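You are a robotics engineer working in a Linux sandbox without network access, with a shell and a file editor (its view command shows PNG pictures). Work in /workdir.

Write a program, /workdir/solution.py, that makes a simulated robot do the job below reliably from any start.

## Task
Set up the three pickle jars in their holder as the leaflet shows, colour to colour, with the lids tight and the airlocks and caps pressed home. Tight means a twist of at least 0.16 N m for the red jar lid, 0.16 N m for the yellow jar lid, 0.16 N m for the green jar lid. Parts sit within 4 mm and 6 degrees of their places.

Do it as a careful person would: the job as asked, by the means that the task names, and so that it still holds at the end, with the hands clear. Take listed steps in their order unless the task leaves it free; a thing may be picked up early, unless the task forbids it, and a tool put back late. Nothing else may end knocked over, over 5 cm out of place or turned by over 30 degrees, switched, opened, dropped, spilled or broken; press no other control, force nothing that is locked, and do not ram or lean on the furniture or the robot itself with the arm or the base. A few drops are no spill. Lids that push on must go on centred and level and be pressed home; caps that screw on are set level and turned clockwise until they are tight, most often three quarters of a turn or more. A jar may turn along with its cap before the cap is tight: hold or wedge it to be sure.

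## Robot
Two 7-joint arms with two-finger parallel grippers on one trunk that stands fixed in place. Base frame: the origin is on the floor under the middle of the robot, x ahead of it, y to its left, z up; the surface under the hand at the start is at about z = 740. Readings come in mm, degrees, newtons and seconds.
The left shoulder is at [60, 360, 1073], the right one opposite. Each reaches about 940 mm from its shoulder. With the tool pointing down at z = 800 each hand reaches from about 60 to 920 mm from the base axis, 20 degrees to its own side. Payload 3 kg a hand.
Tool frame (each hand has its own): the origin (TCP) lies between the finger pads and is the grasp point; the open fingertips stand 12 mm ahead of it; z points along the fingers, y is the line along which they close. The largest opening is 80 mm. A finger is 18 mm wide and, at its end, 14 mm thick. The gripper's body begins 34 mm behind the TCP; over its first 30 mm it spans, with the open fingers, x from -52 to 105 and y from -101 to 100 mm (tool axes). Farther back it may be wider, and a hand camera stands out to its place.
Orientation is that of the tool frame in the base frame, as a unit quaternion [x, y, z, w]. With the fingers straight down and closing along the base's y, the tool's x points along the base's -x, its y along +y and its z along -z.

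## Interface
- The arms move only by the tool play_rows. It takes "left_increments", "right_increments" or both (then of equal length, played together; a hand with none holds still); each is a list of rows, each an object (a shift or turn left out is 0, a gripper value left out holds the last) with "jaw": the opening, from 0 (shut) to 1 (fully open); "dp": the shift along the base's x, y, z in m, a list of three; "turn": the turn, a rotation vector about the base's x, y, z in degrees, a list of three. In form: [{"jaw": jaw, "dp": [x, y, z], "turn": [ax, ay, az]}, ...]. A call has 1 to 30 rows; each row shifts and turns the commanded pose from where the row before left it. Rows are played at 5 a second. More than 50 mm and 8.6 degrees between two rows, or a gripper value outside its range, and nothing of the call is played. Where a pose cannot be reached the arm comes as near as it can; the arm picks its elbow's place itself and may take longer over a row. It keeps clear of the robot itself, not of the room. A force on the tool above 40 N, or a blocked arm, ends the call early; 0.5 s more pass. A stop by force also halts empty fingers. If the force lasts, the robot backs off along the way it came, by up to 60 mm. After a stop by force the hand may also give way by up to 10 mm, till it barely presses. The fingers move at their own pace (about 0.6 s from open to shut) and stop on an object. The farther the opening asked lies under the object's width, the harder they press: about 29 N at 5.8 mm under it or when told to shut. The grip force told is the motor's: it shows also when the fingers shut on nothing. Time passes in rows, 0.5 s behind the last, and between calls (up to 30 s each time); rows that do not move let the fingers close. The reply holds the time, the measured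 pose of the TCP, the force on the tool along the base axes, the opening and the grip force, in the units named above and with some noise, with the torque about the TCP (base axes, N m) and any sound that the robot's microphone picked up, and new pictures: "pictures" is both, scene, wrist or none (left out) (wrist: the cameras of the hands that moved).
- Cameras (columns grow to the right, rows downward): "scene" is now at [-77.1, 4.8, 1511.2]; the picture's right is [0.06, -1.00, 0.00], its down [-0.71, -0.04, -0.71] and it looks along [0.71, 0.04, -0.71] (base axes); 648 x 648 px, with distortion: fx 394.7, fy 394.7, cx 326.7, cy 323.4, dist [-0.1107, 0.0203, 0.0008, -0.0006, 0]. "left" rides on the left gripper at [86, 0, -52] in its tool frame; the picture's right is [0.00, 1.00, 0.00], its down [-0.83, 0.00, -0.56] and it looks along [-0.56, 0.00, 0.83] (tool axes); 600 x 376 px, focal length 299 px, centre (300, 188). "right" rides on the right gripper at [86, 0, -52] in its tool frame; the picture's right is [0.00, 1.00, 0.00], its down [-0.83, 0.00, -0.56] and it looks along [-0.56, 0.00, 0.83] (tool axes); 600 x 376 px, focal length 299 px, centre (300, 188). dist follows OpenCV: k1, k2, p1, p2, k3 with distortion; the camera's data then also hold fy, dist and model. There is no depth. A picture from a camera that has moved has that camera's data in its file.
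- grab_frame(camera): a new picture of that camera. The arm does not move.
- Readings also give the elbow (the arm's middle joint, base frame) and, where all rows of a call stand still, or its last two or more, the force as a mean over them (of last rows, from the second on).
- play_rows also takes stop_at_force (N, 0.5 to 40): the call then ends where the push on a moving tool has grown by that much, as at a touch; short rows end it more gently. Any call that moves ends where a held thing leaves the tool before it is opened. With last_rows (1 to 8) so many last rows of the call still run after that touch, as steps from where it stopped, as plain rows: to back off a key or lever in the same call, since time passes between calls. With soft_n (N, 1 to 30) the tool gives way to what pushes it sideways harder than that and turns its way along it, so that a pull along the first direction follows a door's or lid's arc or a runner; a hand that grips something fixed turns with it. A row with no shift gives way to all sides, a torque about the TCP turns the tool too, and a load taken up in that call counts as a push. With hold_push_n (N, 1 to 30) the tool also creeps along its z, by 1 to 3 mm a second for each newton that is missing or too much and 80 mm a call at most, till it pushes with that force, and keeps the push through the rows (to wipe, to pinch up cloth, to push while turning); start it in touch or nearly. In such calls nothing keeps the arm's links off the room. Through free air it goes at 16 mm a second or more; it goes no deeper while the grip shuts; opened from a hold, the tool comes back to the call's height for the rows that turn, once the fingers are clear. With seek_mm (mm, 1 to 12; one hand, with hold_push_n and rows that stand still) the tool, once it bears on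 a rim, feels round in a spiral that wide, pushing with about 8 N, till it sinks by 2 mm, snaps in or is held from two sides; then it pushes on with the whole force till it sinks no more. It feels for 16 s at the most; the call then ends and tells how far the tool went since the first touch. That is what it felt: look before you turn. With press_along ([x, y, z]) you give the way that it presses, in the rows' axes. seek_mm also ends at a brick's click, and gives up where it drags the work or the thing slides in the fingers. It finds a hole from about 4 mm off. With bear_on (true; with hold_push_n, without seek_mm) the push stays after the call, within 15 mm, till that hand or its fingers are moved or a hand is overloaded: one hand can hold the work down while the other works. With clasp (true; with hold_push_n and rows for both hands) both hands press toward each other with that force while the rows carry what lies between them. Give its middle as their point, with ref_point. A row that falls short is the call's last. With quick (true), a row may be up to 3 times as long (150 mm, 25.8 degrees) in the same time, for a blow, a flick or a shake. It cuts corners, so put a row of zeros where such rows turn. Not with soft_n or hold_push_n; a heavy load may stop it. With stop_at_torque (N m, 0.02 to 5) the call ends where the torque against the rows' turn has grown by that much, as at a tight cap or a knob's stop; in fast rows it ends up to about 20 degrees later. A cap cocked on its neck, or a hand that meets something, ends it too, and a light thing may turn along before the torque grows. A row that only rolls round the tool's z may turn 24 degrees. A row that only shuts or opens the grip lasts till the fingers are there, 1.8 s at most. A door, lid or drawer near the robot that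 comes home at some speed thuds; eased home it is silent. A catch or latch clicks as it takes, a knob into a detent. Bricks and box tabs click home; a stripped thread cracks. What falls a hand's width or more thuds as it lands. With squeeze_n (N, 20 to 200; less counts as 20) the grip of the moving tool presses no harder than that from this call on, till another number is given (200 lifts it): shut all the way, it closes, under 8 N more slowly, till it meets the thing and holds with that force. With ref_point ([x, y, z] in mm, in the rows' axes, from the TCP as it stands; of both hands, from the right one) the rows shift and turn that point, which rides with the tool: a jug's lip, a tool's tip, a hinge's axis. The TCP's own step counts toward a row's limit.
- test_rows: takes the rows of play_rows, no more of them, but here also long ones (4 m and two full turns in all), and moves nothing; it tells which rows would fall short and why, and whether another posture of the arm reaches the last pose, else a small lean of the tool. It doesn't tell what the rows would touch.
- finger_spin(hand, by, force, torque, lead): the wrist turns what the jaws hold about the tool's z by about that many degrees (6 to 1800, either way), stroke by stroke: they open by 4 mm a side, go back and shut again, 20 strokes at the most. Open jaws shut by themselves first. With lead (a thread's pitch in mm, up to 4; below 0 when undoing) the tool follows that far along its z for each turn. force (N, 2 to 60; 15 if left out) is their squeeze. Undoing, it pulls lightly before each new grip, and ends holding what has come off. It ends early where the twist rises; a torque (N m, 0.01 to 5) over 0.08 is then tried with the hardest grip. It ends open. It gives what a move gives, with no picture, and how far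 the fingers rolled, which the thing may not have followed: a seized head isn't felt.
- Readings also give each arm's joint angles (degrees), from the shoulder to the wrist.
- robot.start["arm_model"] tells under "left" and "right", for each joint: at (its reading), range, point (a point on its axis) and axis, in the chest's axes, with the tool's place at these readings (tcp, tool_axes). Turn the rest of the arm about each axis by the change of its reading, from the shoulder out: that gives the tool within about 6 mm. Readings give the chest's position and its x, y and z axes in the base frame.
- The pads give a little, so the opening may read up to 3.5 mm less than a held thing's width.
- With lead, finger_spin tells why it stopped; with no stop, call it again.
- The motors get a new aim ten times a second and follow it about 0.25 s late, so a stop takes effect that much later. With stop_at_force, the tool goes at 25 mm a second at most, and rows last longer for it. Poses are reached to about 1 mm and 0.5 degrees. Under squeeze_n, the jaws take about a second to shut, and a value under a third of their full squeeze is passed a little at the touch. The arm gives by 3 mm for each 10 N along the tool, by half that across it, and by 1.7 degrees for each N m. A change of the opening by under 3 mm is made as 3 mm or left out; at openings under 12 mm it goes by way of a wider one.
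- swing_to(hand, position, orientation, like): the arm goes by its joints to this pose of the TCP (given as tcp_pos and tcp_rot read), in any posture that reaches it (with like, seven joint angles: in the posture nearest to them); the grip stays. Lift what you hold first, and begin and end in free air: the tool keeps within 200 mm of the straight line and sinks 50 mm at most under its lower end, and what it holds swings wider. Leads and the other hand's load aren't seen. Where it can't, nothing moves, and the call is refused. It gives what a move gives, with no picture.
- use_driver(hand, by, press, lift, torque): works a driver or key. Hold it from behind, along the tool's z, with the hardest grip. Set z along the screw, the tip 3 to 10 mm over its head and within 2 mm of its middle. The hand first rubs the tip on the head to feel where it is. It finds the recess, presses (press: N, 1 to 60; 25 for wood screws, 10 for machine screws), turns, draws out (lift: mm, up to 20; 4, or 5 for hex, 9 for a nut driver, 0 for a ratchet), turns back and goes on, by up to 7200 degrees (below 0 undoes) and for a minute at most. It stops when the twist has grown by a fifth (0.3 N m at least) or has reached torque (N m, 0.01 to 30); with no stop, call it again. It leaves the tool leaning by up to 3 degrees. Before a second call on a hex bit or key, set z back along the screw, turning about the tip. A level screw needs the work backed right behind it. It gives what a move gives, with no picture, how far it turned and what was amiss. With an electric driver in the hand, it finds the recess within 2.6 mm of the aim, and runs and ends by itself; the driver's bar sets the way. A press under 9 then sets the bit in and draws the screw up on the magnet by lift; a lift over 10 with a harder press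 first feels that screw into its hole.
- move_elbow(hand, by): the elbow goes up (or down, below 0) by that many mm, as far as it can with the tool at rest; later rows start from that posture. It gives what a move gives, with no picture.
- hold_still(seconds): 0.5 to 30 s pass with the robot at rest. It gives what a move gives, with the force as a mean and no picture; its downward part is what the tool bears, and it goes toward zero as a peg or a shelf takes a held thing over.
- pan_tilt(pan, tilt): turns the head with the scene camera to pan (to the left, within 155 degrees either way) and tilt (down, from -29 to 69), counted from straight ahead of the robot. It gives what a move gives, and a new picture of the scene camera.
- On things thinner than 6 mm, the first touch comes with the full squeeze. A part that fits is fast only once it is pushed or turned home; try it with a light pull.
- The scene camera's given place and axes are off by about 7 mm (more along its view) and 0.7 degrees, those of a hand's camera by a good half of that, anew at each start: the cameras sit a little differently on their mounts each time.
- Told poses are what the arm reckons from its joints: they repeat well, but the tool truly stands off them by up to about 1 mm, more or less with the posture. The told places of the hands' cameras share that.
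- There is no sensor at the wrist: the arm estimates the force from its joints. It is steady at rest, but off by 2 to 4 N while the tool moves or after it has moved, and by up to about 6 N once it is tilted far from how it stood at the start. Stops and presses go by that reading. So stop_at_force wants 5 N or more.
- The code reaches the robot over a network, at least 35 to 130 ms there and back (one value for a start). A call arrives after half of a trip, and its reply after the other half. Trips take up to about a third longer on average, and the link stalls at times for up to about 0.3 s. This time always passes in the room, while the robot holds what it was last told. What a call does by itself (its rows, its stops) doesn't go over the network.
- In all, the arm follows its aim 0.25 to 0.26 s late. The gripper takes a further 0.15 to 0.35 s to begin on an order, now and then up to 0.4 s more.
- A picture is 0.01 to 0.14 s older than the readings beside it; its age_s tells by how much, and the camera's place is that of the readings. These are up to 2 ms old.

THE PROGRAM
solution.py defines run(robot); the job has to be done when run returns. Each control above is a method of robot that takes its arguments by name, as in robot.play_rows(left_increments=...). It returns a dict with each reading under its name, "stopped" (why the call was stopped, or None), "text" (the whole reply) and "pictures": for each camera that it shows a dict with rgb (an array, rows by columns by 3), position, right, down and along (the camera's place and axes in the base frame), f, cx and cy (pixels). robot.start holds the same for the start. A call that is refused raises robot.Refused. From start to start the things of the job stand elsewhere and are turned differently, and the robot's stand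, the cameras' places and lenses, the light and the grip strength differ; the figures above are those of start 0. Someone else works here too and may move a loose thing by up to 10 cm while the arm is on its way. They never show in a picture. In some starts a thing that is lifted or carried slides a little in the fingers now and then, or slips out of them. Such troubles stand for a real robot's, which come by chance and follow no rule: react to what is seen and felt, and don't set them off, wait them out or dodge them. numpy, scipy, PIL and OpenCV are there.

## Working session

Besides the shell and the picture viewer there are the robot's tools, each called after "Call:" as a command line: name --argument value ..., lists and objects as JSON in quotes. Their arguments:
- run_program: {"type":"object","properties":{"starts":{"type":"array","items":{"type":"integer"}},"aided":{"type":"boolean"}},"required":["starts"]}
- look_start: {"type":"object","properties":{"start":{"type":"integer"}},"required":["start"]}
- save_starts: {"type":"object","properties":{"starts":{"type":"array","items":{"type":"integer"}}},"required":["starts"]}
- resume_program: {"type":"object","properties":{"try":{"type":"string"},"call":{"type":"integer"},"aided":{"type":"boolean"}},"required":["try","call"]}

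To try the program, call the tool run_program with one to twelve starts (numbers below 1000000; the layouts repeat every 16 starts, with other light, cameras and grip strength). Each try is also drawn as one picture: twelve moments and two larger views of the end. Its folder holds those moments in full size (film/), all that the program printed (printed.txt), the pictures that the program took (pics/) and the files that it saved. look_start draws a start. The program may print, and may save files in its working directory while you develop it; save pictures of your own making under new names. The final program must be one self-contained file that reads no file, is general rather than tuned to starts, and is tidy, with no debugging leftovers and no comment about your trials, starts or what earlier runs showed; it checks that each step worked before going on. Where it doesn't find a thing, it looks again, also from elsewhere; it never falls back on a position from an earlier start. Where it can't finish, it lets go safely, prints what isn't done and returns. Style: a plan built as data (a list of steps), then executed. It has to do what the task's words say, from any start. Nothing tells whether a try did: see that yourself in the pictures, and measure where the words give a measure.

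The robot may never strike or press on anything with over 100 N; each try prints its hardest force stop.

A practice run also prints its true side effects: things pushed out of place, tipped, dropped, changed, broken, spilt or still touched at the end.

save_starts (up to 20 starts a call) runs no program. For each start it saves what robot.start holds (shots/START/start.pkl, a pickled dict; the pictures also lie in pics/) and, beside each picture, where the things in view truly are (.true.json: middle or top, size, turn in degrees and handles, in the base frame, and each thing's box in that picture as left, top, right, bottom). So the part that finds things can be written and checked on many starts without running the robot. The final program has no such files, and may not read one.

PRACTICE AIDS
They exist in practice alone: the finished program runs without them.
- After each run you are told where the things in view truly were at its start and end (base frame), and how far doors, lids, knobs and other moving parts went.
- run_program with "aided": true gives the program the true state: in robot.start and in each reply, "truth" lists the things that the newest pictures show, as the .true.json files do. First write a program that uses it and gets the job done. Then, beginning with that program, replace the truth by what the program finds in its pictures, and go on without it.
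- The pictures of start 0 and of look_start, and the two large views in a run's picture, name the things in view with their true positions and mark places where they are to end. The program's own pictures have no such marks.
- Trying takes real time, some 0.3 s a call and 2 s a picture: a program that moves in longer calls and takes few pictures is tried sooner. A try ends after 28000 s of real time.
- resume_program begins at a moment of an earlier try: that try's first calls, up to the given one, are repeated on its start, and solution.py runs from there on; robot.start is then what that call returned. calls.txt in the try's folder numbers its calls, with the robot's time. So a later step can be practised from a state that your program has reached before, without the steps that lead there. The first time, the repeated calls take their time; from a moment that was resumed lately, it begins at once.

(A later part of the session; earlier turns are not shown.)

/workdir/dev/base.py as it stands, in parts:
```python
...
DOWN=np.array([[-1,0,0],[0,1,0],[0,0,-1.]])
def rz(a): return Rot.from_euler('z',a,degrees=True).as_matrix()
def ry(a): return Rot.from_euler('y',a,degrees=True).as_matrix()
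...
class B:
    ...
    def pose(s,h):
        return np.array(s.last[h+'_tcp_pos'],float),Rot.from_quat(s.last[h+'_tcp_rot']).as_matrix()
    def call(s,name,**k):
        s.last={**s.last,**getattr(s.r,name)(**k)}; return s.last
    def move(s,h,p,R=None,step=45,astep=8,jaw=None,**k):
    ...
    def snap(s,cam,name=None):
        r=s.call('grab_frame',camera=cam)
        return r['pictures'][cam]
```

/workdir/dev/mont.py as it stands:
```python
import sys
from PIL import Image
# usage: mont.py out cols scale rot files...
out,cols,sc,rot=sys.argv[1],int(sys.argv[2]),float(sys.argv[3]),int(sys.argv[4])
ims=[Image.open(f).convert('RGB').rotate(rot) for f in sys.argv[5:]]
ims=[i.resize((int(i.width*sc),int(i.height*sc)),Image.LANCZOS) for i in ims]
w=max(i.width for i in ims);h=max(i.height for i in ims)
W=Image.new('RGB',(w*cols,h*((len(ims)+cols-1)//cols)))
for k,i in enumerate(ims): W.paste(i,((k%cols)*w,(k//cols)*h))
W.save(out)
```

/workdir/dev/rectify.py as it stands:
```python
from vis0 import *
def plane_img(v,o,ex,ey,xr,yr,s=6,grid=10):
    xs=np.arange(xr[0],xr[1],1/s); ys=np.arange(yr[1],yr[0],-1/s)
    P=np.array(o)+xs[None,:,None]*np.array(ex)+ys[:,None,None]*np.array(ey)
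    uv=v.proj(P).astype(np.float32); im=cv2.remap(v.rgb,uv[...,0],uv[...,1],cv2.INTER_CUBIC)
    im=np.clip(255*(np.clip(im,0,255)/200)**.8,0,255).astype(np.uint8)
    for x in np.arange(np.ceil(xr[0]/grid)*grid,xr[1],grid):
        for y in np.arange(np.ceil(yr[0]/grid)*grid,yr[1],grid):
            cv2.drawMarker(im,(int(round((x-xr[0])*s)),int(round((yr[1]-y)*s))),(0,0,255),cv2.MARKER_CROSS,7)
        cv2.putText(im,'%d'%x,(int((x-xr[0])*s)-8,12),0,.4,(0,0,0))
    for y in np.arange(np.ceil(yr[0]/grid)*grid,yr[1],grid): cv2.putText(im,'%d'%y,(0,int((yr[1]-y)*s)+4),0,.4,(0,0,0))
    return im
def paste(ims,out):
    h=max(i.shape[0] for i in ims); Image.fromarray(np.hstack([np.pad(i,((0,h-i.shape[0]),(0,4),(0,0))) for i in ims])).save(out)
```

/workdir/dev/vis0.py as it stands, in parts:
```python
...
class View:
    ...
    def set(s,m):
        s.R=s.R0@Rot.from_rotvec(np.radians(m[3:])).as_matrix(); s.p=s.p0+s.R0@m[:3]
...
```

View /tmp/a.png

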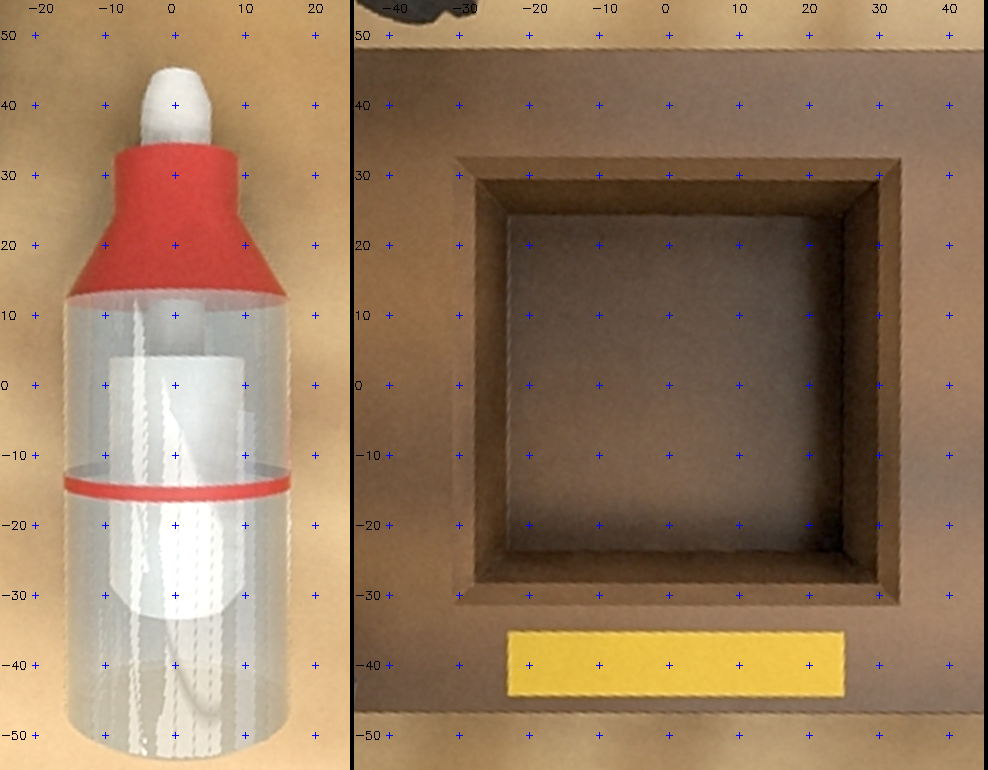

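```bash
cd /workdir; cat > /tmp/m2.py <<'E'
import sys; sys.path.insert(0,'/workdir/dev')
from rectify import *
m=np.load('/tmp/mount_r0.npy')
v=View('runs/006_start0/pics/024_right.png'); v.set(m); print(v.p)
Z=np.array([0,0,1.])
d=np.array([742,121,0])-v.p; d[2]=0; d/=np.linalg.norm(d); e=np.cross(d,Z)
i1=plane_img(v,[742,121,740],e,Z,(-50,50),(-10,130),5)
a=np.radians(2); d=np.array([np.cos(a),np.sin(a),0]); e=np.cross(d,Z)
i2=plane_img(v,np.array([742,121,740])-29*d,e,Z,(-40,40),(-10,130),5)
v=View('runs/006_start0/pics/010_left.png'); v.set(np.array([0,0,-2,0,0,0.])); print(v.p)
d=np.array([696,344,0])-v.p; d[2]=0; d/=np.linalg.norm(d); e=np.cross(d,Z)
i3=plane_img(v,[696,344,740],e,Z,(-45,45),(-10,130),5)
paste([i1,i2,i3],'/tmp/a.png')
v=View('runs/006_start0/pics/016_left.png'); v.set(np.array([0,0,-2,0,0,0.])); print(v.p)
i1=plane_img(v,[696,344,858],[1,0,0],[0,1,0],(-40,40),(-40,40),6)
v=View('runs/004_start0/pics/040_left.png'); v.set(np.array([0,0,-2,0,0,0.])); print(v.p)
d=np.array([549,225,0])-v.p; d[2]=0; d/=np.linalg.norm(d); e=np.cross(d,Z)
i2=plane_img(v,[549,225,740],e,Z,(-30,30),(-35,45),6)
v=View('runs/006_start0/pics/024_right.png'); v.set(m)
d=np.array([714,252,0])-v.p; d[2]=0; d/=np.linalg.norm(d); e=np.cross(d,Z)
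i3=plane_img(v,[714,252,740],e,Z,(-20,30),(-35,45),6)
paste([i1,i2,i3],'/tmp/b.png')
E
python3 /tmp/m2.py
```

```text
[454.91411948  -7.0366207  850.77786126]
[485.51786883 309.69163725 914.76661974]
[692.087769   345.31236826 993.89992436]
[461.47596683 224.4978385  853.15425051]
```

View /tmp/a.png

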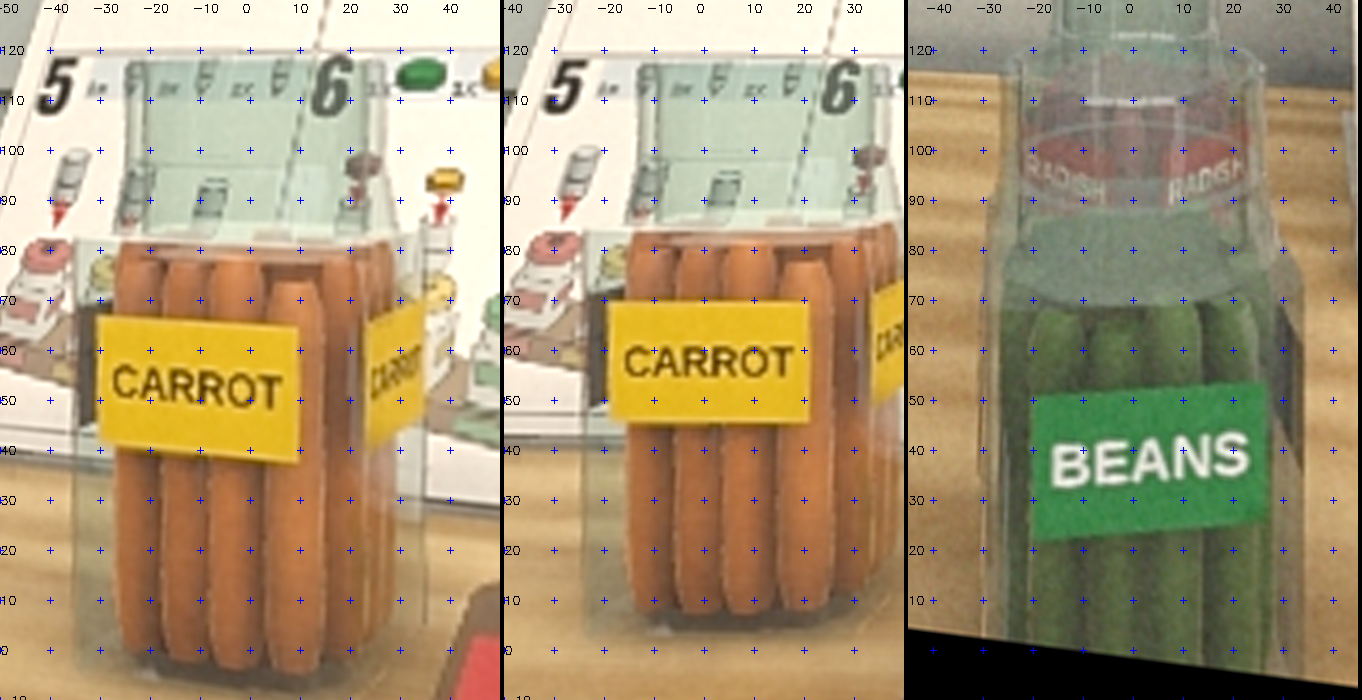

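View /tmp/b.png

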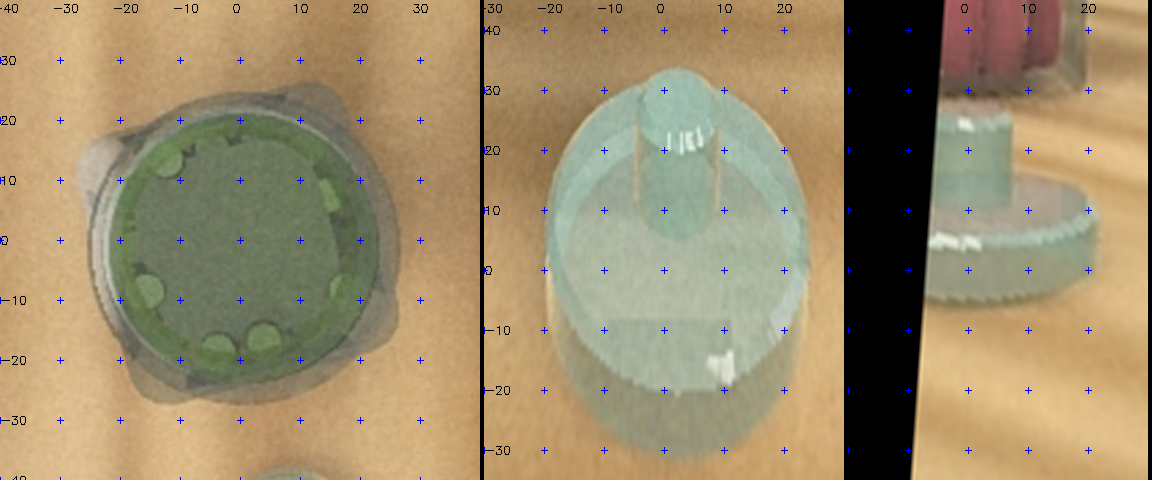

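```bash
cd /workdir
cat > /tmp/m3.py <<'E'
import sys; sys.path.insert(0,'/workdir/dev')
from rectify import *
v=View('runs/006_start0/pics/055_left.png'); v.set(np.array([0,0,-2,0,0,0.]))
i1=plane_img(v,[550,-80,1000],[-1,0,0],[0,0,1],(-80,120),(-25,190),2.8,20)
v=View('runs/006_start0/pics/057_left.png'); v.set(np.array([0,0,-2,0,0,0.]))
i2=plane_img(v,[550,-80,1000],[-1,0,0],[0,0,1],(-120,120),(-25,190),2.8,20)
paste([i1,i2],'/tmp/a.png')
E
python3 /tmp/m3.py
mkdir -p dev/src; cat > dev/kin1.py <<'E'
class Arm:
    def __init__(self, start, hand):
        m=start['arm_model'][hand]; A=np.array(start['chest axes'],float); o=np.array(start['chest position'],float)
        self.at=np.radians(m['at']); self.low,self.high=np.radians(m['range']).T
        self.point=np.array(m['point'])@A+o; self.axis=np.array(m['axis'])@A; self.axis/=np.linalg.norm(self.axis,axis=1)[:,None]
        self.tcp=np.array(m['tcp'])@A+o; self.rot=Rot.from_matrix((np.array(m['tool_axes'])@A).T).as_matrix()
        self.K=np.array([np.cross(np.eye(3),a) for a in self.axis]); self.K2=self.K@self.K
        self.sense=np.sign(self.axis[0,2])
    def chain(self,q):
        n=len(q); R=np.tile(np.eye(3),(n,1,1)); p=np.zeros((n,3)); P=[];A=[]
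        d=q-self.at
        for i in range(7):
            P.append(R@self.point[i]+p); A.append(R@self.axis[i])
            R=R@(np.eye(3)+np.sin(d[:,i])[:,None,None]*self.K[i]+(1-np.cos(d[:,i]))[:,None,None]*self.K2[i])
            p=P[-1]-R@self.point[i]
        return R@self.tcp+p,R@self.rot,np.stack(P,1),np.stack(A,1)
    def solve(self,pos,rot,q=None,steps=60):
        pos=np.atleast_2d(pos); rot=rot.reshape(-1,3,3); n=len(pos)
        if q is None:
            d=pos-self.point[0]; q=np.tile(np.radians([0,20,0,90,0,60,0.]),(n,1)); q[:,0]=self.sense*np.arctan2(d[:,1],d[:,0])
            p,R,P,A=self.chain(q); M=np.swapaxes(R,1,2)@rot
            q[:,6]=np.arctan2(M[:,1,0]-M[:,0,1],M[:,0,0]+M[:,1,1])*np.sign((A[:,6]*R[:,:,2]).sum(1))
        low=self.low.copy(); low[3]=np.radians(28); low[6]=-20; high=self.high.copy(); high[6]=20
        for k in range(steps):
            p,R,P,A=self.chain(q)
            e=np.c_[(pos-p)/300,Rot.from_matrix(rot@np.swapaxes(R,1,2)).as_rotvec()]
            J=np.swapaxes(np.concatenate([np.cross(A,p[:,None]-P)/300,A],2),1,2)
            g=-q*[0,0,.1,0,.02,0,0]+.6*(np.maximum(low+.35-q,0)-np.maximum(q-high+.35,0))*[1,1,1,0,1,1,0]
            if k>steps-8: g*=0
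            Jt=np.swapaxes(J,1,2)
            dq=g+(Jt@np.linalg.solve(J@Jt+2e-4*np.eye(6),e[...,None]-J@g[...,None]))[...,0]
            dq*=np.minimum(1,.3/np.maximum(abs(dq).max(1),1e-9))[:,None]
            q=np.clip(q+dq,low,high)
        mid=(self.low[6]+self.high[6])/2; q[:,6]=(q[:,6]-mid+np.pi)%(2*np.pi)-np.pi+mid
        return q,np.linalg.norm(e,axis=1)*300
E
cat > dev/ex3.py <<'E'
def T(b,name):
    return [t for t in b.last['truth'] if t['name']==name]
def show(b,name,tag=''):
    b.snap('scene'); print('  TRUTH',tag,[(t['centre'],t['yaw'],t['tilt'],t['foot_top_z']) for t in T(b,name)])
def brief(b,h,tag=''):
    L=b.last; print('  ',tag,L[h+'_tcp_pos'],'w',L[h+'_width'],'g',L[h+'_gripper_force'],'F',L[h+'_ft_force'],'T',L[h+'_torque'],'|',L['stopped'],'|',[l for l in L['text'].split('\n') if not l.startswith(('left','right','chest','head','t:'))])
def swing(b,A,h,p,R):
    q,e=A[h].solve(np.array(p,float),R); 
    b.call('swing_to',hand=h,position=list(map(float,p)),orientation=list(Rot.from_matrix(R).as_quat()),like=list(np.degrees(q[0])))
    print('swing',np.degrees(q[0]).round(0),e.round(1),b.last[h+'_joint angles'],np.round(b.pose(h)[0]-p,1),b.last['t'])
def jaw(b,h,w,**k):
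    b.call('play_rows',**{h+'_increments':[{'jaw':w/80}]},**k); brief(b,h,'jaw')
def run(robot):
    b=B(robot); A={h:Arm(robot.start,h) for h in ('left','right')}
    h='left'
    swing(b,A,'right',[350,-500,1080],DOWN)
    swing(b,A,h,[512,232,1000],rz(20)@DOWN)
    for rows in ([{}],[{}],[{'dp':[.001,0,0]}],[{'dp':[.001,0,0]}],[{'dp':[.0003,0,0]}],[{'dp':[.0003,0,0]},{}],[{'dp':[0,0,-.01]}],[{}],[{'dp':[0,0,-.01]}],[{}]):
        b.call('play_rows',left_increments=rows); print(rows,b.last['left_tcp_pos'],b.last['left_tcp_rot'],b.last['t'])
    hc=np.array([643,45.]); 
    b.move(h,[512,232,845],rz(20)@DOWN); b.snap(h); jaw(b,h,0); b.snap(h)
    b.move(h,[512,232,900],step=20); b.snap(h); show(b,'yellow label jar','lifted')
    b.move(h,[643,45,900],rz(-5)@DOWN,step=25); b.move(h,[643,45,884],rz(-5)@DOWN);b.snap(h); show(b,'yellow label jar','over')
    b.move(h,[643,45,845],step=5,stop_at_force=8); brief(b,h,'set'); jaw(b,h,70); b.snap(h); b.move(h,[643,45,950]); show(b,'yellow label jar','placed')
    b.move(h,[513,12,950],DOWN); b.move(h,[513,12,770],DOWN,jaw=.45); b.snap(h); jaw(b,h,0); b.snap(h)
    b.move(h,[513,12,920],step=25); b.snap(h); b.move(h,[643,45,920],step=25); b.move(h,[643,45,905],DOWN); b.snap(h); show(b,'glass weight','over')
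    b.move(h,[643,45,879],DOWN,step=5,stop_at_force=6); brief(b,h,'down'); b.snap(h); jaw(b,h,22); b.snap(h); b.move(h,[643,45,950]); b.snap(h); show(b,'glass weight','placed')
    swing(b,A,'left',[350,500,1080],DOWN)
    h='right'
    swing(b,A,h,[578,-189,950],DOWN); b.move(h,[578,-189,754],DOWN); b.snap(h); jaw(b,h,0); b.snap(h)
    b.move(h,[578,-189,900],step=25); b.move(h,[643,45,900],rz(60)@DOWN,step=25); b.move(h,[643,45,886],rz(60)@DOWN); b.snap(h); show(b,'yellow jar lid','over')
    b.move(h,[643,45,855],step=4,stop_at_force=6); brief(b,h,'touch'); b.snap(h); show(b,'yellow jar lid','on')
    for i in range(3):
        b.call('finger_spin',hand=h,by=180,force=25,torque=.3,lead=3); brief(b,h,'spin'); print(b.last['right_joint angles'],b.last['t']); show(b,'yellow jar lid','spun')
    b.snap(h); b.move(h,[643,45,950]); b.snap(h)
E
cat dev/base.py dev/kin1.py dev/ex3.py > solution.py
```

```text
(no output)
```

View /tmp/a.png

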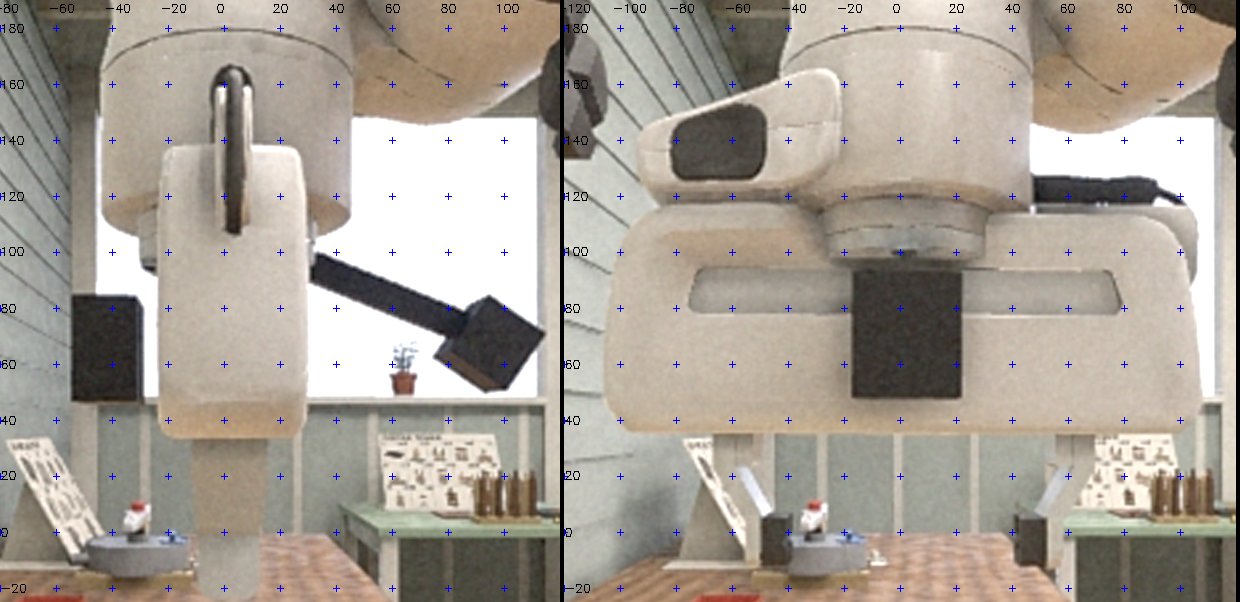

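Call:
run_program --starts '[7]' --aided true

```text
start 7: the program ran to its end; ended at 106 s after 69 calls; force stops 0; side effects: none; picture: runs/007_start7/film.png
truly, at the start (base frame, mm): oak jar holder middle [643.0, 45.0, 757.0], turned -95.0 degrees; red label jar middle [821.0, 303.0, 799.0], turned 38.0 degrees; glass weight middle [513.0, 12.0, 753.0], turned -25.0 degrees; yellow label jar middle [512.0, 232.0, 799.0], turned 20.0 degrees; glass weight middle [430.0, 287.0, 753.0], turned 177.0 degrees; green label jar middle [650.0, 339.0, 799.0], turned -92.0 degrees; glass weight middle [633.0, 257.0, 753.0], turned 58.0 degrees; red jar lid middle [574.0, -372.0, 750.0], turned -86.0 degrees; red airlock middle [622.0, -469.0, 756.0], turned 59.0 degrees; red airlock cap middle [400.0, 12.0, 746.0], turned -163.0 degrees; yellow jar lid middle [578.0, -189.0, 750.0], turned -100.0 degrees; yellow airlock middle [464.0, -206.0, 756.0], turned -116.0 degrees; yellow airlock cap middle [450.0, -313.0, 746.0], turned -90.0 degrees; green jar lid middle [623.0, -283.0, 750.0], turned -108.0 degrees; green airlock middle [753.0, 54.0, 756.0], turned -92.0 degrees; green airlock cap middle [825.0, -337.0, 746.0], turned 74.0 degrees
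truly, at the end (base frame, mm): oak jar holder middle [640.0, 47.0, 757.0], turned -101.0 degrees; red label jar middle [821.0, 303.0, 799.0], turned 38.0 degrees; glass weight middle [639.0, 47.0, 846.0], turned -39.0 degrees; yellow label jar middle [640.0, 47.0, 808.0], turned -9.0 degrees; glass weight middle [430.0, 287.0, 753.0], turned 177.0 degrees; green label jar middle [650.0, 339.0, 799.0], turned -92.0 degrees; glass weight middle [633.0, 257.0, 753.0], turned 58.0 degrees; red jar lid middle [574.0, -372.0, 750.0], turned -86.0 degrees; red airlock middle [622.0, -469.0, 756.0], turned 59.0 degrees; red airlock cap middle [400.0, 12.0, 746.0], turned -163.0 degrees; yellow jar lid middle [640.0, 47.0, 865.0], turned -134.0 degrees; yellow airlock middle [464.0, -206.0, 756.0], turned -116.0 degrees; yellow airlock cap middle [450.0, -313.0, 746.0], turned -90.0 degrees; green jar lid middle [623.0, -283.0, 750.0], turned -108.0 degrees; green airlock middle [753.0, 54.0, 756.0], turned -92.0 degrees; green airlock cap middle [825.0, -337.0, 746.0], turned 74.0 degrees
1.0, 45.0, 846.0], -36.0, 0, [833.0, 860.0]), ([430.0, 287.0, 753.0], 177.0, 0, [740.0, 767.0]), ([633.0, 257.0, 753.0], 58.0, 0, [740.0, 767.0])]
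swing [-26. -42.  -0. 155.   0.  67. -26.] [0.] [-25.9, -42.4, 0.0, 155.5, 0.2, 66.7, -26.2] [-0.4  0.1  0.1] 40.7
swing [ 18.   9.  -0. 127.  -0.  45.  18.] [0.] [17.7, 8.7, 0.5, 126.7, -0.2, 44.5, 18.4] [ 0.1 -0.2 -0.2] 43.0
move right [ 578 -189  754] err [0.6 0.2 0.6] 0.0 None F [1.5, 1.4, 0.6] t 44.6
   jaw [578.3, -189.0, 754.4] w 57.6 g 30.2 F [1.4, 1.0, 0.2] T [-0.15, 0.2, 0.06] | None | []
move right [ 578 -189  900] err [-0.2 -0.5 -0.4] 0.0 None F [0.9, -0.4, 0.8] t 48.1
move right [643  45 900] err [-0.2 -0.3 -0.4] 0.26 None F [0.1, 0.8, 0.2] t 50.6
move right [643  45 886] err [0.3 0.2 0.1] 0.26 None F [0.5, -0.2, 0.4] t 51.5
  TRUTH over [([643.0, 45.0, 881.0], -40.0, 0, [871.0, 891.0])]
move right [643  45 855] err [-0.1 -0.2 19.5] 0.11 stopped in row 5 (right hand): the force on the tool changed by as much as was asked; the commanded pose now lies on the row's line, as far along as the tool got F [1.2, 0.2, 1.1] t 53.3
   touch [642.9, 44.8, 874.5] w 57.6 g 29.8 F [1.2, 0.2, 1.1] T [0.08, 0.33, 0.22] | stopped in row 5 (right hand): the force on the tool changed by as much as was asked; the commanded pose now lies on the row's line, as far along as the tool got | ["stopped in row 5 (right hand): the force on the tool changed by as much as was asked; the commanded pose now lies on the row's line, as far along as the tool got"]
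  TRUTH on [([643.0, 45.0, 870.0], -40.0, 0, [860.0, 880.0])]
   spin [643.2, 45.1, 872.1] w 72.6 g 0.0 F [-0.2, 0.5, 1.3] T [-0.1, 0.24, 0.16] | None | ['fingers rolled: 180.0', 'strokes: 3']
[24.4, 42.4, 13.1, 86.9, -11.8, 52.3, -18.4] 71.1
  TRUTH spun [([643.0, 45.0, 868.0], 139.0, 0, [858.0, 877.0])]
   spin [642.8, 45.4, 870.5] w 72.6 g 0.1 F [1.0, -0.2, 0.8] T [-0.03, 0.15, 0.0] | None | ['fingers rolled: 180.0', 'strokes: 3']
[24.5, 42.6, 13.1, 86.8, -12.5, 52.3, -17.9] 89.3
  TRUTH spun [([643.0, 45.0, 866.0], -41.0, 0, [856.0, 875.0])]
   spin [642.6, 44.7, 869.7] w 72.9 g 0.0 F [0.8, 0.5, -0.8] T [0.04, 0.14, -0.08] | the twist at the wrist rose to the torque asked for | ['fingers rolled: 83.0', 'strokes: 3', 'stopped: the twist at the wrist rose to the torque asked for']
[37.9, 41.7, -3.6, 87.4, 2.3, 51.1, 68.7] 104.6
  TRUTH spun [([640.0, 47.0, 865.0], -134.0, 0, [855.0, 874.0])]
move right [643  45 950] err [-0.1 -0.3  0. ] 0.11 None F [0.3, 0.9, -0.4] t 105.7
```

```bash
cd /workdir; R=runs/007_start7; head -42 $R/printed.txt | cut -c1-200 | sed 's/stopped in row.*//' ; ls $R/pics | grep png | grep -v scene | tr '\n' ' '; P=$R/pics;  python3 dev/mont.py /tmp/a.png 3 0.85 180 $(ls $P/*left.png | sed -n '3p;5p;6p;8p;10p;11p;13p') $(ls $P/*right.png | sed -n '3p;4p;5p;6p;7p')
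```

```text
swing [-26. -42.  -0. 155.   0.  67. -26.] [0.] [-26.1, -42.3, 0.2, 155.5, 0.2, 66.8, -26.0] [-0.5 -0.5 -0.3] 2.1
swing [ 16.  -8.   0. 139.  -0.  49.  36.] [0.] [15.5, -7.9, 0.3, 139.1, 0.1, 48.7, 35.6] [0.1 0.2 0. ] 3.5
[{}] [512.1, 232.4, 999.9] [-0.171, 0.985, 0.0, 0.0] 4.3
[{}] [512.1, 232.4, 999.9] [-0.171, 0.985, 0.0, 0.0] 5.0
[{'dp': [0.001, 0, 0]}] [513.1, 232.2, 999.6] [-0.171, 0.985, 0.0, 0.0] 5.8
[{'dp': [0.001, 0, 0]}] [514.0, 232.4, 999.6] [-0.171, 0.985, 0.0, -0.001] 6.5
[{'dp': [0.0003, 0, 0]}] [514.1, 232.3, 999.7] [-0.171, 0.985, 0.0, 0.0] 7.3
[{'dp': [0.0003, 0, 0]}, {}] [514.1, 232.3, 999.7] [-0.171, 0.985, 0.0, 0.0] 8.2
[{'dp': [0, 0, -0.01]}] [514.2, 232.1, 990.2] [-0.171, 0.985, 0.0, 0.0] 9.0
[{}] [514.2, 232.1, 990.2] [-0.171, 0.985, 0.0, 0.0] 9.8
[{'dp': [0, 0, -0.01]}] [514.3, 232.1, 979.9] [-0.171, 0.985, 0.0, -0.001] 10.5
[{}] [514.5, 232.0, 980.2] [-0.171, 0.985, 0.0, 0.0] 11.2
move left [512 232 845] err [ 0.1 -0.1 -0.8] 0.2 None F [0.3, 1.2, 1.9] t 12.6
   jaw [511.9, 232.3, 844.3] w 54.1 g 30.5 F [0.5, 1.9, 1.6] T [-0.17, 0.26, -0.07] | None | []
move left [512 232 900] err [ 0.  -0.7  0.9] 0.11 None F [0.0, 1.6, -4.4] t 15.7
  TRUTH lifted [([512.0, 231.0, 855.0], 20.0, 0, [796.0, 914.0])]
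move left [643  45 900] err [-0.1  0.3 -0.6] 0.22 None F [-0.3, 0.6, -4.6] t 18.5
move left [643  45 884] err [0.7 0.4 0.3] 0.23 None F [0.0, 0.7, -4.0] t 19.3
  TRUTH over [([643.0, 46.0, 839.0], -6.0, 0, [780.0, 898.0])]
move left [643  45 845] err [-0.1  0.2  8.7] 0.11 
   set [642.9, 45.2, 853.7] w 54.0 g 29.6 F [0.1, -0.4, -0.4] T [-0.05, -0.04, 0.05] | 
   jaw [643.0, 45.1, 853.9] w 70.0 g 0.0 F [0.2, 0.3, 2.6] T [-0.09, -0.03, 0.03] | None | []
move left [643  45 950] err [-0.4  0.4 -0.2] 0.0 None F [1.2, 0.5, 0.7] t 24.0
  TRUTH placed [([642.0, 45.0, 808.0], -6.0, 0, [749.0, 867.0])]
move left [513  12 950] err [ 0.5 -0.2 -0.1] 0.28 None F [0.4, -0.1, 1.0] t 25.9
move left [513  12 770] err [ 0.1  0.1 -0.5] 0.26 None F [0.0, 0.2, 2.1] t 27.3
   jaw [513.1, 12.8, 770.2] w 12.9 g 30.1 F [0.0, 0.4, 2.1] T [-0.07, 0.02, 0.04] | None | []
move left [513  12 920] err [ 0.5 -0.2  0.5] 0.0 None F [-0.7, 0.3, -0.7] t 30.4
move left [643  45 920] err [-0.4 -0.3 -0.5] 0.16 None F [-0.9, -0.5, -0.5] t 32.3
move left [643  45 905] err [ 0.2  0.3 -0.1] 0.26 None F [-0.5, 0.3, 0.2] t 33.8
  TRUTH over [([643.0, 45.0, 888.0], -25.0, 0, [875.0, 902.0]), ([430.0, 287.0, 753.0], 177.0, 0, [740.0, 767.0]), ([633.0, 257.0, 753.0], 58.0, 0, [740.0, 767.0])]
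move left [643  45 879] err [0.  0.1 0.5] 0.26 None F [0.1, 1.1, 0.6] t 35.6
   down [643.0, 45.1, 879.5] w 12.9 g 30.0 F [0.1, 1.1, 0.6] T [-0.16, -0.01, -0.08] | None | []
   jaw [642.8, 45.1, 879.6] w 21.9 g 0.0 F [0.1, 1.5, 1.7] T [-0.18, 0.08, -0.05] | None | []
move left [643  45 950] err [-0.4  0.   0. ] 0.11 None F [0.6, -0.5, 1.0] t 37.9
  TRUTH placed [([641.0, 45.0, 846.0], -36.0, 0, [833.0, 860.0]), ([430.0, 287.0, 753.0], 177.0, 0, [740.0, 767.0]), ([633.0, 257.0, 753.0], 58.0, 0, [740.0, 767.0])]
swing [-26. -42.  -0. 155.   0.  67. -26.] [0.] [-25.9, -42.4, 0.0, 155.5, 0.2, 66.7, -26.2] [-0.4  0.1  0.1] 40.7
swing [ 18.   9.  -0. 127.  -0.  45.  18.] [0.] [17.7, 8.7, 0.5, 126.7, -0.2, 44.5, 18.4] [ 0.1 -0.2 -0.2] 43.0
move right [ 578 -189  754] err [0.6 0.2 0.6] 0.0 None F [1.5, 1.4, 0.6] t 44.6
   jaw [578.3, -189.0, 754.4] w 57.6 g 30.2 F [1.4, 1.0, 0.2] T [-0.15, 0.2, 0.06] | None | []
move right [ 578 -189  900] err [-0.2 -0.5 -0.4] 0.0 None F [0.9, -0.4, 0.8] t 48.1
move right [643  45 900] err [-0.2 -0.3 -0.4] 0.26 None F [0.1, 0.8, 0.2] t 50.6
000_left.png 000_right.png 016_left.png 018_left.png 021_left.png 025_left.png 029_left.png 034_left.png 036_left.png 039_left.png 042_left.png 045_left.png 047_left.png 049_left.png 055_right.png 057_right.png 062_right.png 065_right.png 076_right.png 078_right.png 
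```

View /tmp/a.png

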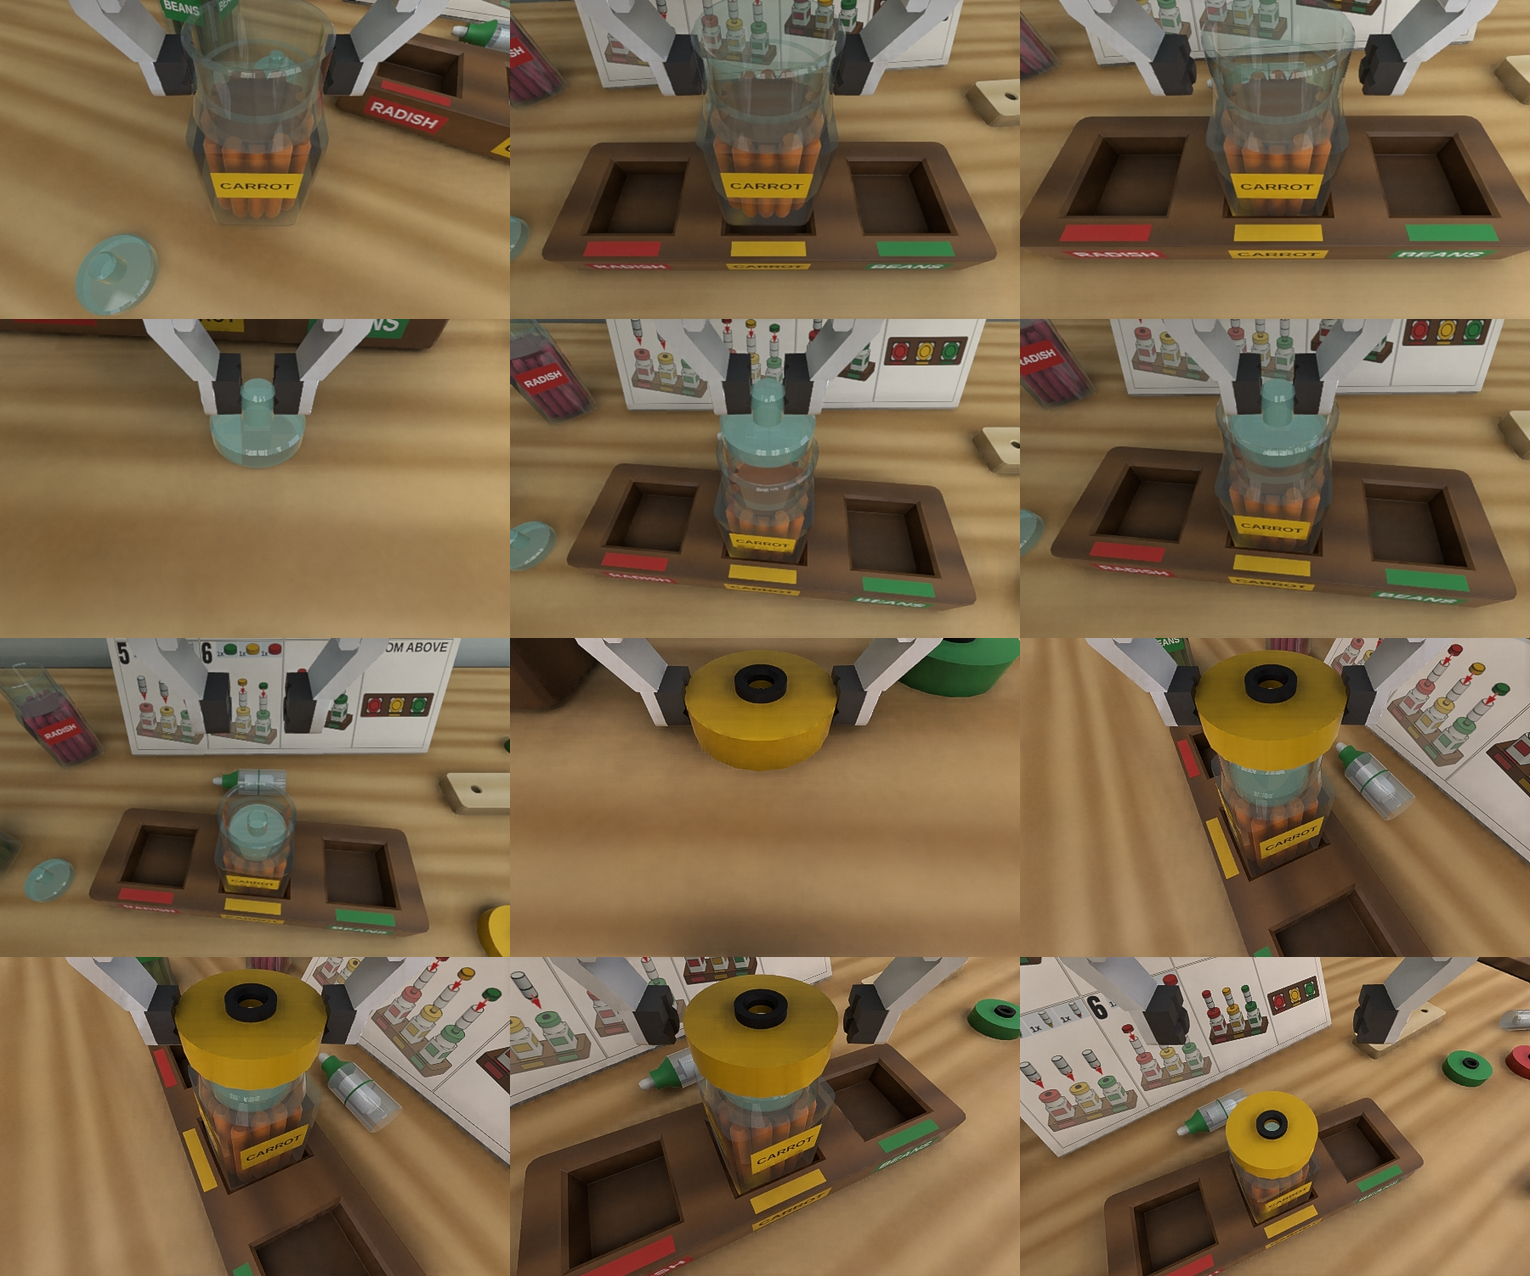

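```bash
cd /workdir
tail -3 runs/007_start7/calls.txt
python3 - <<'E'
import re
s=open('dev/ex3.py').read()
head=s[:s.index('def run(robot)')]
open('dev/ex4.py','w').write(head+'''
def tool(y,t): return rz(y)@ry(t)@DOWN
def run(robot):
    b=B(robot); A={h:Arm(robot.start if 'arm_model' in robot.start else START,h) for h in ('left','right')}
    print('arm_model' in robot.start)
    h='right'
    d=np.array([np.cos(np.radians(64)),np.sin(np.radians(64)),0]); c=np.array([464,-206,756.]); al=40
    g=c-12*d+[0,0,2]; R=tool(244,al)
    b.move(h,[560,-100,1040])
    swing(b,A,h,g+[0,0,150],R); b.snap(h); b.move(h,g+[0,0,50],R,jaw=.7); b.snap(h); b.move(h,g,R,step=15); b.snap(h); jaw(b,h,0); b.snap(h)
    b.move(h,g+[0,0,230],R,step=25); b.snap(h)
    R2=tool(20,al-90); top=np.array([640,47,874.])
    off=R2@R.T@(g-(c+45*d)); print(off)
    swing(b,A,h,top+off+[0,0,70],R2); b.snap(h); b.move(h,top+off+[0,0,8],R2,step=15); b.snap(h); show(b,'yellow airlock','over')
    for i in range(9):
        b.call('play_rows',right_increments=[{'dp':[0,0,-.003]},{},{}]); brief(b,h,'press'); 
        if i in (3,5,6,7): show(b,'yellow airlock')
        if b.last['right_ft_force'][2]>30: break
    b.snap(h)
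    jaw(b,h,60); b.snap(h); p,_=b.pose(h); b.move(h,p-R2[:,2]*40+[0,0,20]); b.snap(h); show(b,'yellow airlock','in'); b.move(h,p-R2[:,2]*40+[0,0,130])
    swing(b,A,h,[450,-313,950],DOWN); b.move(h,[450,-313,754],DOWN); b.snap(h); jaw(b,h,0); b.snap(h)
    b.move(h,[450,-313,990],step=25); b.move(h,[640,47,990],tool(20,0),step=25); b.move(h,[640,47,972],tool(20,0)); b.snap(h); show(b,'yellow airlock cap','over')
    for i in range(14):
        b.call('play_rows',right_increments=[{'dp':[0,0,-.0025]},{},{}]); brief(b,h,'press'); 
        if i>3: show(b,'yellow airlock cap')
        if b.last['right_ft_force'][2]>30: break
    b.snap(h); jaw(b,h,60); b.snap(h); b.move(h,[640,47,1000]); b.snap(h); show(b,'yellow airlock cap'); show(b,'yellow airlock')
''')
import pickle
d=pickle.load(open('shots/7/start.pkl','rb'))
open('dev/st.py','w').write('START='+repr({k:d[k] for k in ('arm_model','chest axes','chest position')})+'\n')
E
cat dev/base.py dev/kin1.py dev/st.py dev/ex4.py > solution.py
```

```text
67 104.7 s grab_frame
68 105.7 s play_rows
69 105.8 s grab_frame
```

Call:
resume_program --try "runs/007_start7" --call 68 --aided true

```text
start 7: the program ran to its end; ended at 170 s after 71 calls; force stops 0; side effects: none; picture: runs/008_start7/film.png
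truly, at the start (base frame, mm): oak jar holder middle [643.0, 45.0, 757.0], turned -95.0 degrees; red label jar middle [821.0, 303.0, 799.0], turned 38.0 degrees; glass weight middle [513.0, 12.0, 753.0], turned -25.0 degrees; yellow label jar middle [512.0, 232.0, 799.0], turned 20.0 degrees; glass weight middle [430.0, 287.0, 753.0], turned 177.0 degrees; green label jar middle [650.0, 339.0, 799.0], turned -92.0 degrees; glass weight middle [633.0, 257.0, 753.0], turned 58.0 degrees; red jar lid middle [574.0, -372.0, 750.0], turned -86.0 degrees; red airlock middle [622.0, -469.0, 756.0], turned 59.0 degrees; red airlock cap middle [400.0, 12.0, 746.0], turned -163.0 degrees; yellow jar lid middle [578.0, -189.0, 750.0], turned -100.0 degrees; yellow airlock middle [464.0, -206.0, 756.0], turned -116.0 degrees; yellow airlock cap middle [450.0, -313.0, 746.0], turned -90.0 degrees; green jar lid middle [623.0, -283.0, 750.0], turned -108.0 degrees; green airlock middle [753.0, 54.0, 756.0], turned -92.0 degrees; green airlock cap middle [825.0, -337.0, 746.0], turned 74.0 degrees
truly, at the end (base frame, mm): oak jar holder middle [640.0, 47.0, 757.0], turned -101.0 degrees; red label jar middle [821.0, 303.0, 799.0], turned 38.0 degrees; glass weight middle [639.0, 47.0, 846.0], turned -39.0 degrees; yellow label jar middle [640.0, 47.0, 808.0], turned -9.0 degrees; glass weight middle [430.0, 287.0, 753.0], turned 177.0 degrees; green label jar middle [650.0, 339.0, 799.0], turned -92.0 degrees; glass weight middle [633.0, 257.0, 753.0], turned 58.0 degrees; red jar lid middle [574.0, -372.0, 750.0], turned -86.0 degrees; red airlock middle [622.0, -469.0, 756.0], turned 59.0 degrees; red airlock cap middle [400.0, 12.0, 746.0], turned -163.0 degrees; yellow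 jar lid middle [640.0, 47.0, 865.0], turned -134.0 degrees; yellow airlock middle [640.0, 47.0, 908.0], turned -160.0 degrees; yellow airlock cap middle [499.0, -314.0, 746.0], turned -95.0 degrees; green jar lid middle [623.0, -283.0, 750.0], turned -108.0 degrees; green airlock middle [753.0, 54.0, 756.0], turned -92.0 degrees; green airlock cap middle [825.0, -337.0, 746.0], turned 74.0 degrees
  7.] [0.] [7.2, -15.3, -0.3, 155.6, -0.2, 39.7, 7.1] [ 0.2  0.3 -0.2] 142.3
move right [ 450 -313  754] err [ 0.4  0.1 -0.4] 0.16 None F [0.4, 0.7, -0.1] t 143.9
   jaw [449.9, -313.2, 754.2] w 37.2 g 29.7 F [1.1, 0.7, -0.5] T [-0.21, 0.14, -0.07] | None | []
move right [ 450 -313  990] err [-0.3 -0.7  0.3] 0.23 stopped in row 10 (right hand): the held thing left the tool; the commanded pose is now the measured one F [1.0, 0.8, 0.5] t 148.3
move right [640  47 990] err [ 0.  -0.6  0.9] 0.14 None F [1.2, -0.5, 1.1] t 152.3
move right [640  47 972] err [0.4 0.9 0.2] 0.14 None F [1.6, -1.6, 1.8] t 153.0
  TRUTH over [([499.0, -314.0, 746.0], -95.0, 180, [740.0, 753.0])]
   press [640.2, 47.6, 969.5] w 0.0 g 22.5 F [0.5, -0.4, 0.4] T [0.17, 0.07, 0.05] | None | []
   press [640.1, 47.7, 966.4] w 0.0 g 22.3 F [2.0, 0.3, 0.1] T [0.05, 0.15, 0.1] | None | []
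   press [640.2, 47.9, 966.2] w 0.0 g 22.0 F [1.7, -0.1, 3.2] T [0.04, 0.09, 0.08] | None | []
   press [640.8, 48.1, 966.0] w 0.0 g 21.6 F [0.4, 0.2, 8.2] T [0.01, 0.13, 0.14] | None | []
   press [640.5, 47.9, 965.9] w 0.0 g 22.2 F [1.4, 0.0, 11.4] T [-0.02, 0.23, 0.09] | None | []
  TRUTH  [([499.0, -314.0, 746.0], -95.0, 180, [740.0, 753.0])]
   press [641.0, 48.0, 965.9] w 0.0 g 22.2 F [-0.2, -0.7, 16.7] T [-0.17, 0.17, 0.12] | None | []
  TRUTH  [([499.0, -314.0, 746.0], -95.0, 180, [740.0, 753.0])]
   press [641.0, 48.2, 965.8] w 0.0 g 21.9 F [-0.5, -1.1, 19.8] T [-0.18, 0.18, 0.12] | None | []
  TRUTH  [([499.0, -314.0, 746.0], -95.0, 180, [740.0, 753.0])]
   press [640.9, 48.3, 964.9] w 0.0 g 22.0 F [-1.7, -2.3, 21.3] T [-0.05, 0.2, 0.06] | None | ['heard: snap']
  TRUTH  [([499.0, -314.0, 746.0], -95.0, 180, [740.0, 753.0])]
   press [641.0, 48.4, 964.9] w 0.0 g 21.8 F [-2.3, -2.6, 26.0] T [-0.1, 0.24, 0.05] | None | []
  TRUTH  [([499.0, -314.0, 746.0], -95.0, 180, [740.0, 753.0])]
   press [641.1, 48.5, 964.9] w 0.0 g 21.8 F [-3.2, -3.1, 29.4] T [-0.14, 0.25, 0.05] | None | []
  TRUTH  [([499.0, -314.0, 746.0], -95.0, 180, [740.0, 753.0])]
   press [641.3, 48.7, 964.9] w 0.0 g 21.7 F [-4.5, -4.2, 34.4] T [-0.2, 0.31, 0.04] | None | []
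  TRUTH  [([499.0, -314.0, 746.0], -95.0, 180, [740.0, 753.0])]
   jaw [642.5, 48.4, 965.1] w 60.1 g 0.0 F [1.8, 1.9, 1.6] T [-0.31, 0.2, 0.12] | None | []
move right [ 640   47 1000] err [ -2.3  -1.6 -21.2] 0.5 None F [0.4, 1.3, 0.6] t 169.5
  TRUTH  [([499.0, -314.0, 746.0], -95.0, 180, [740.0, 753.0])]
  TRUTH  [([640.0, 47.0, 908.0], -160.0, 0, [863.0, 953.0])]
```

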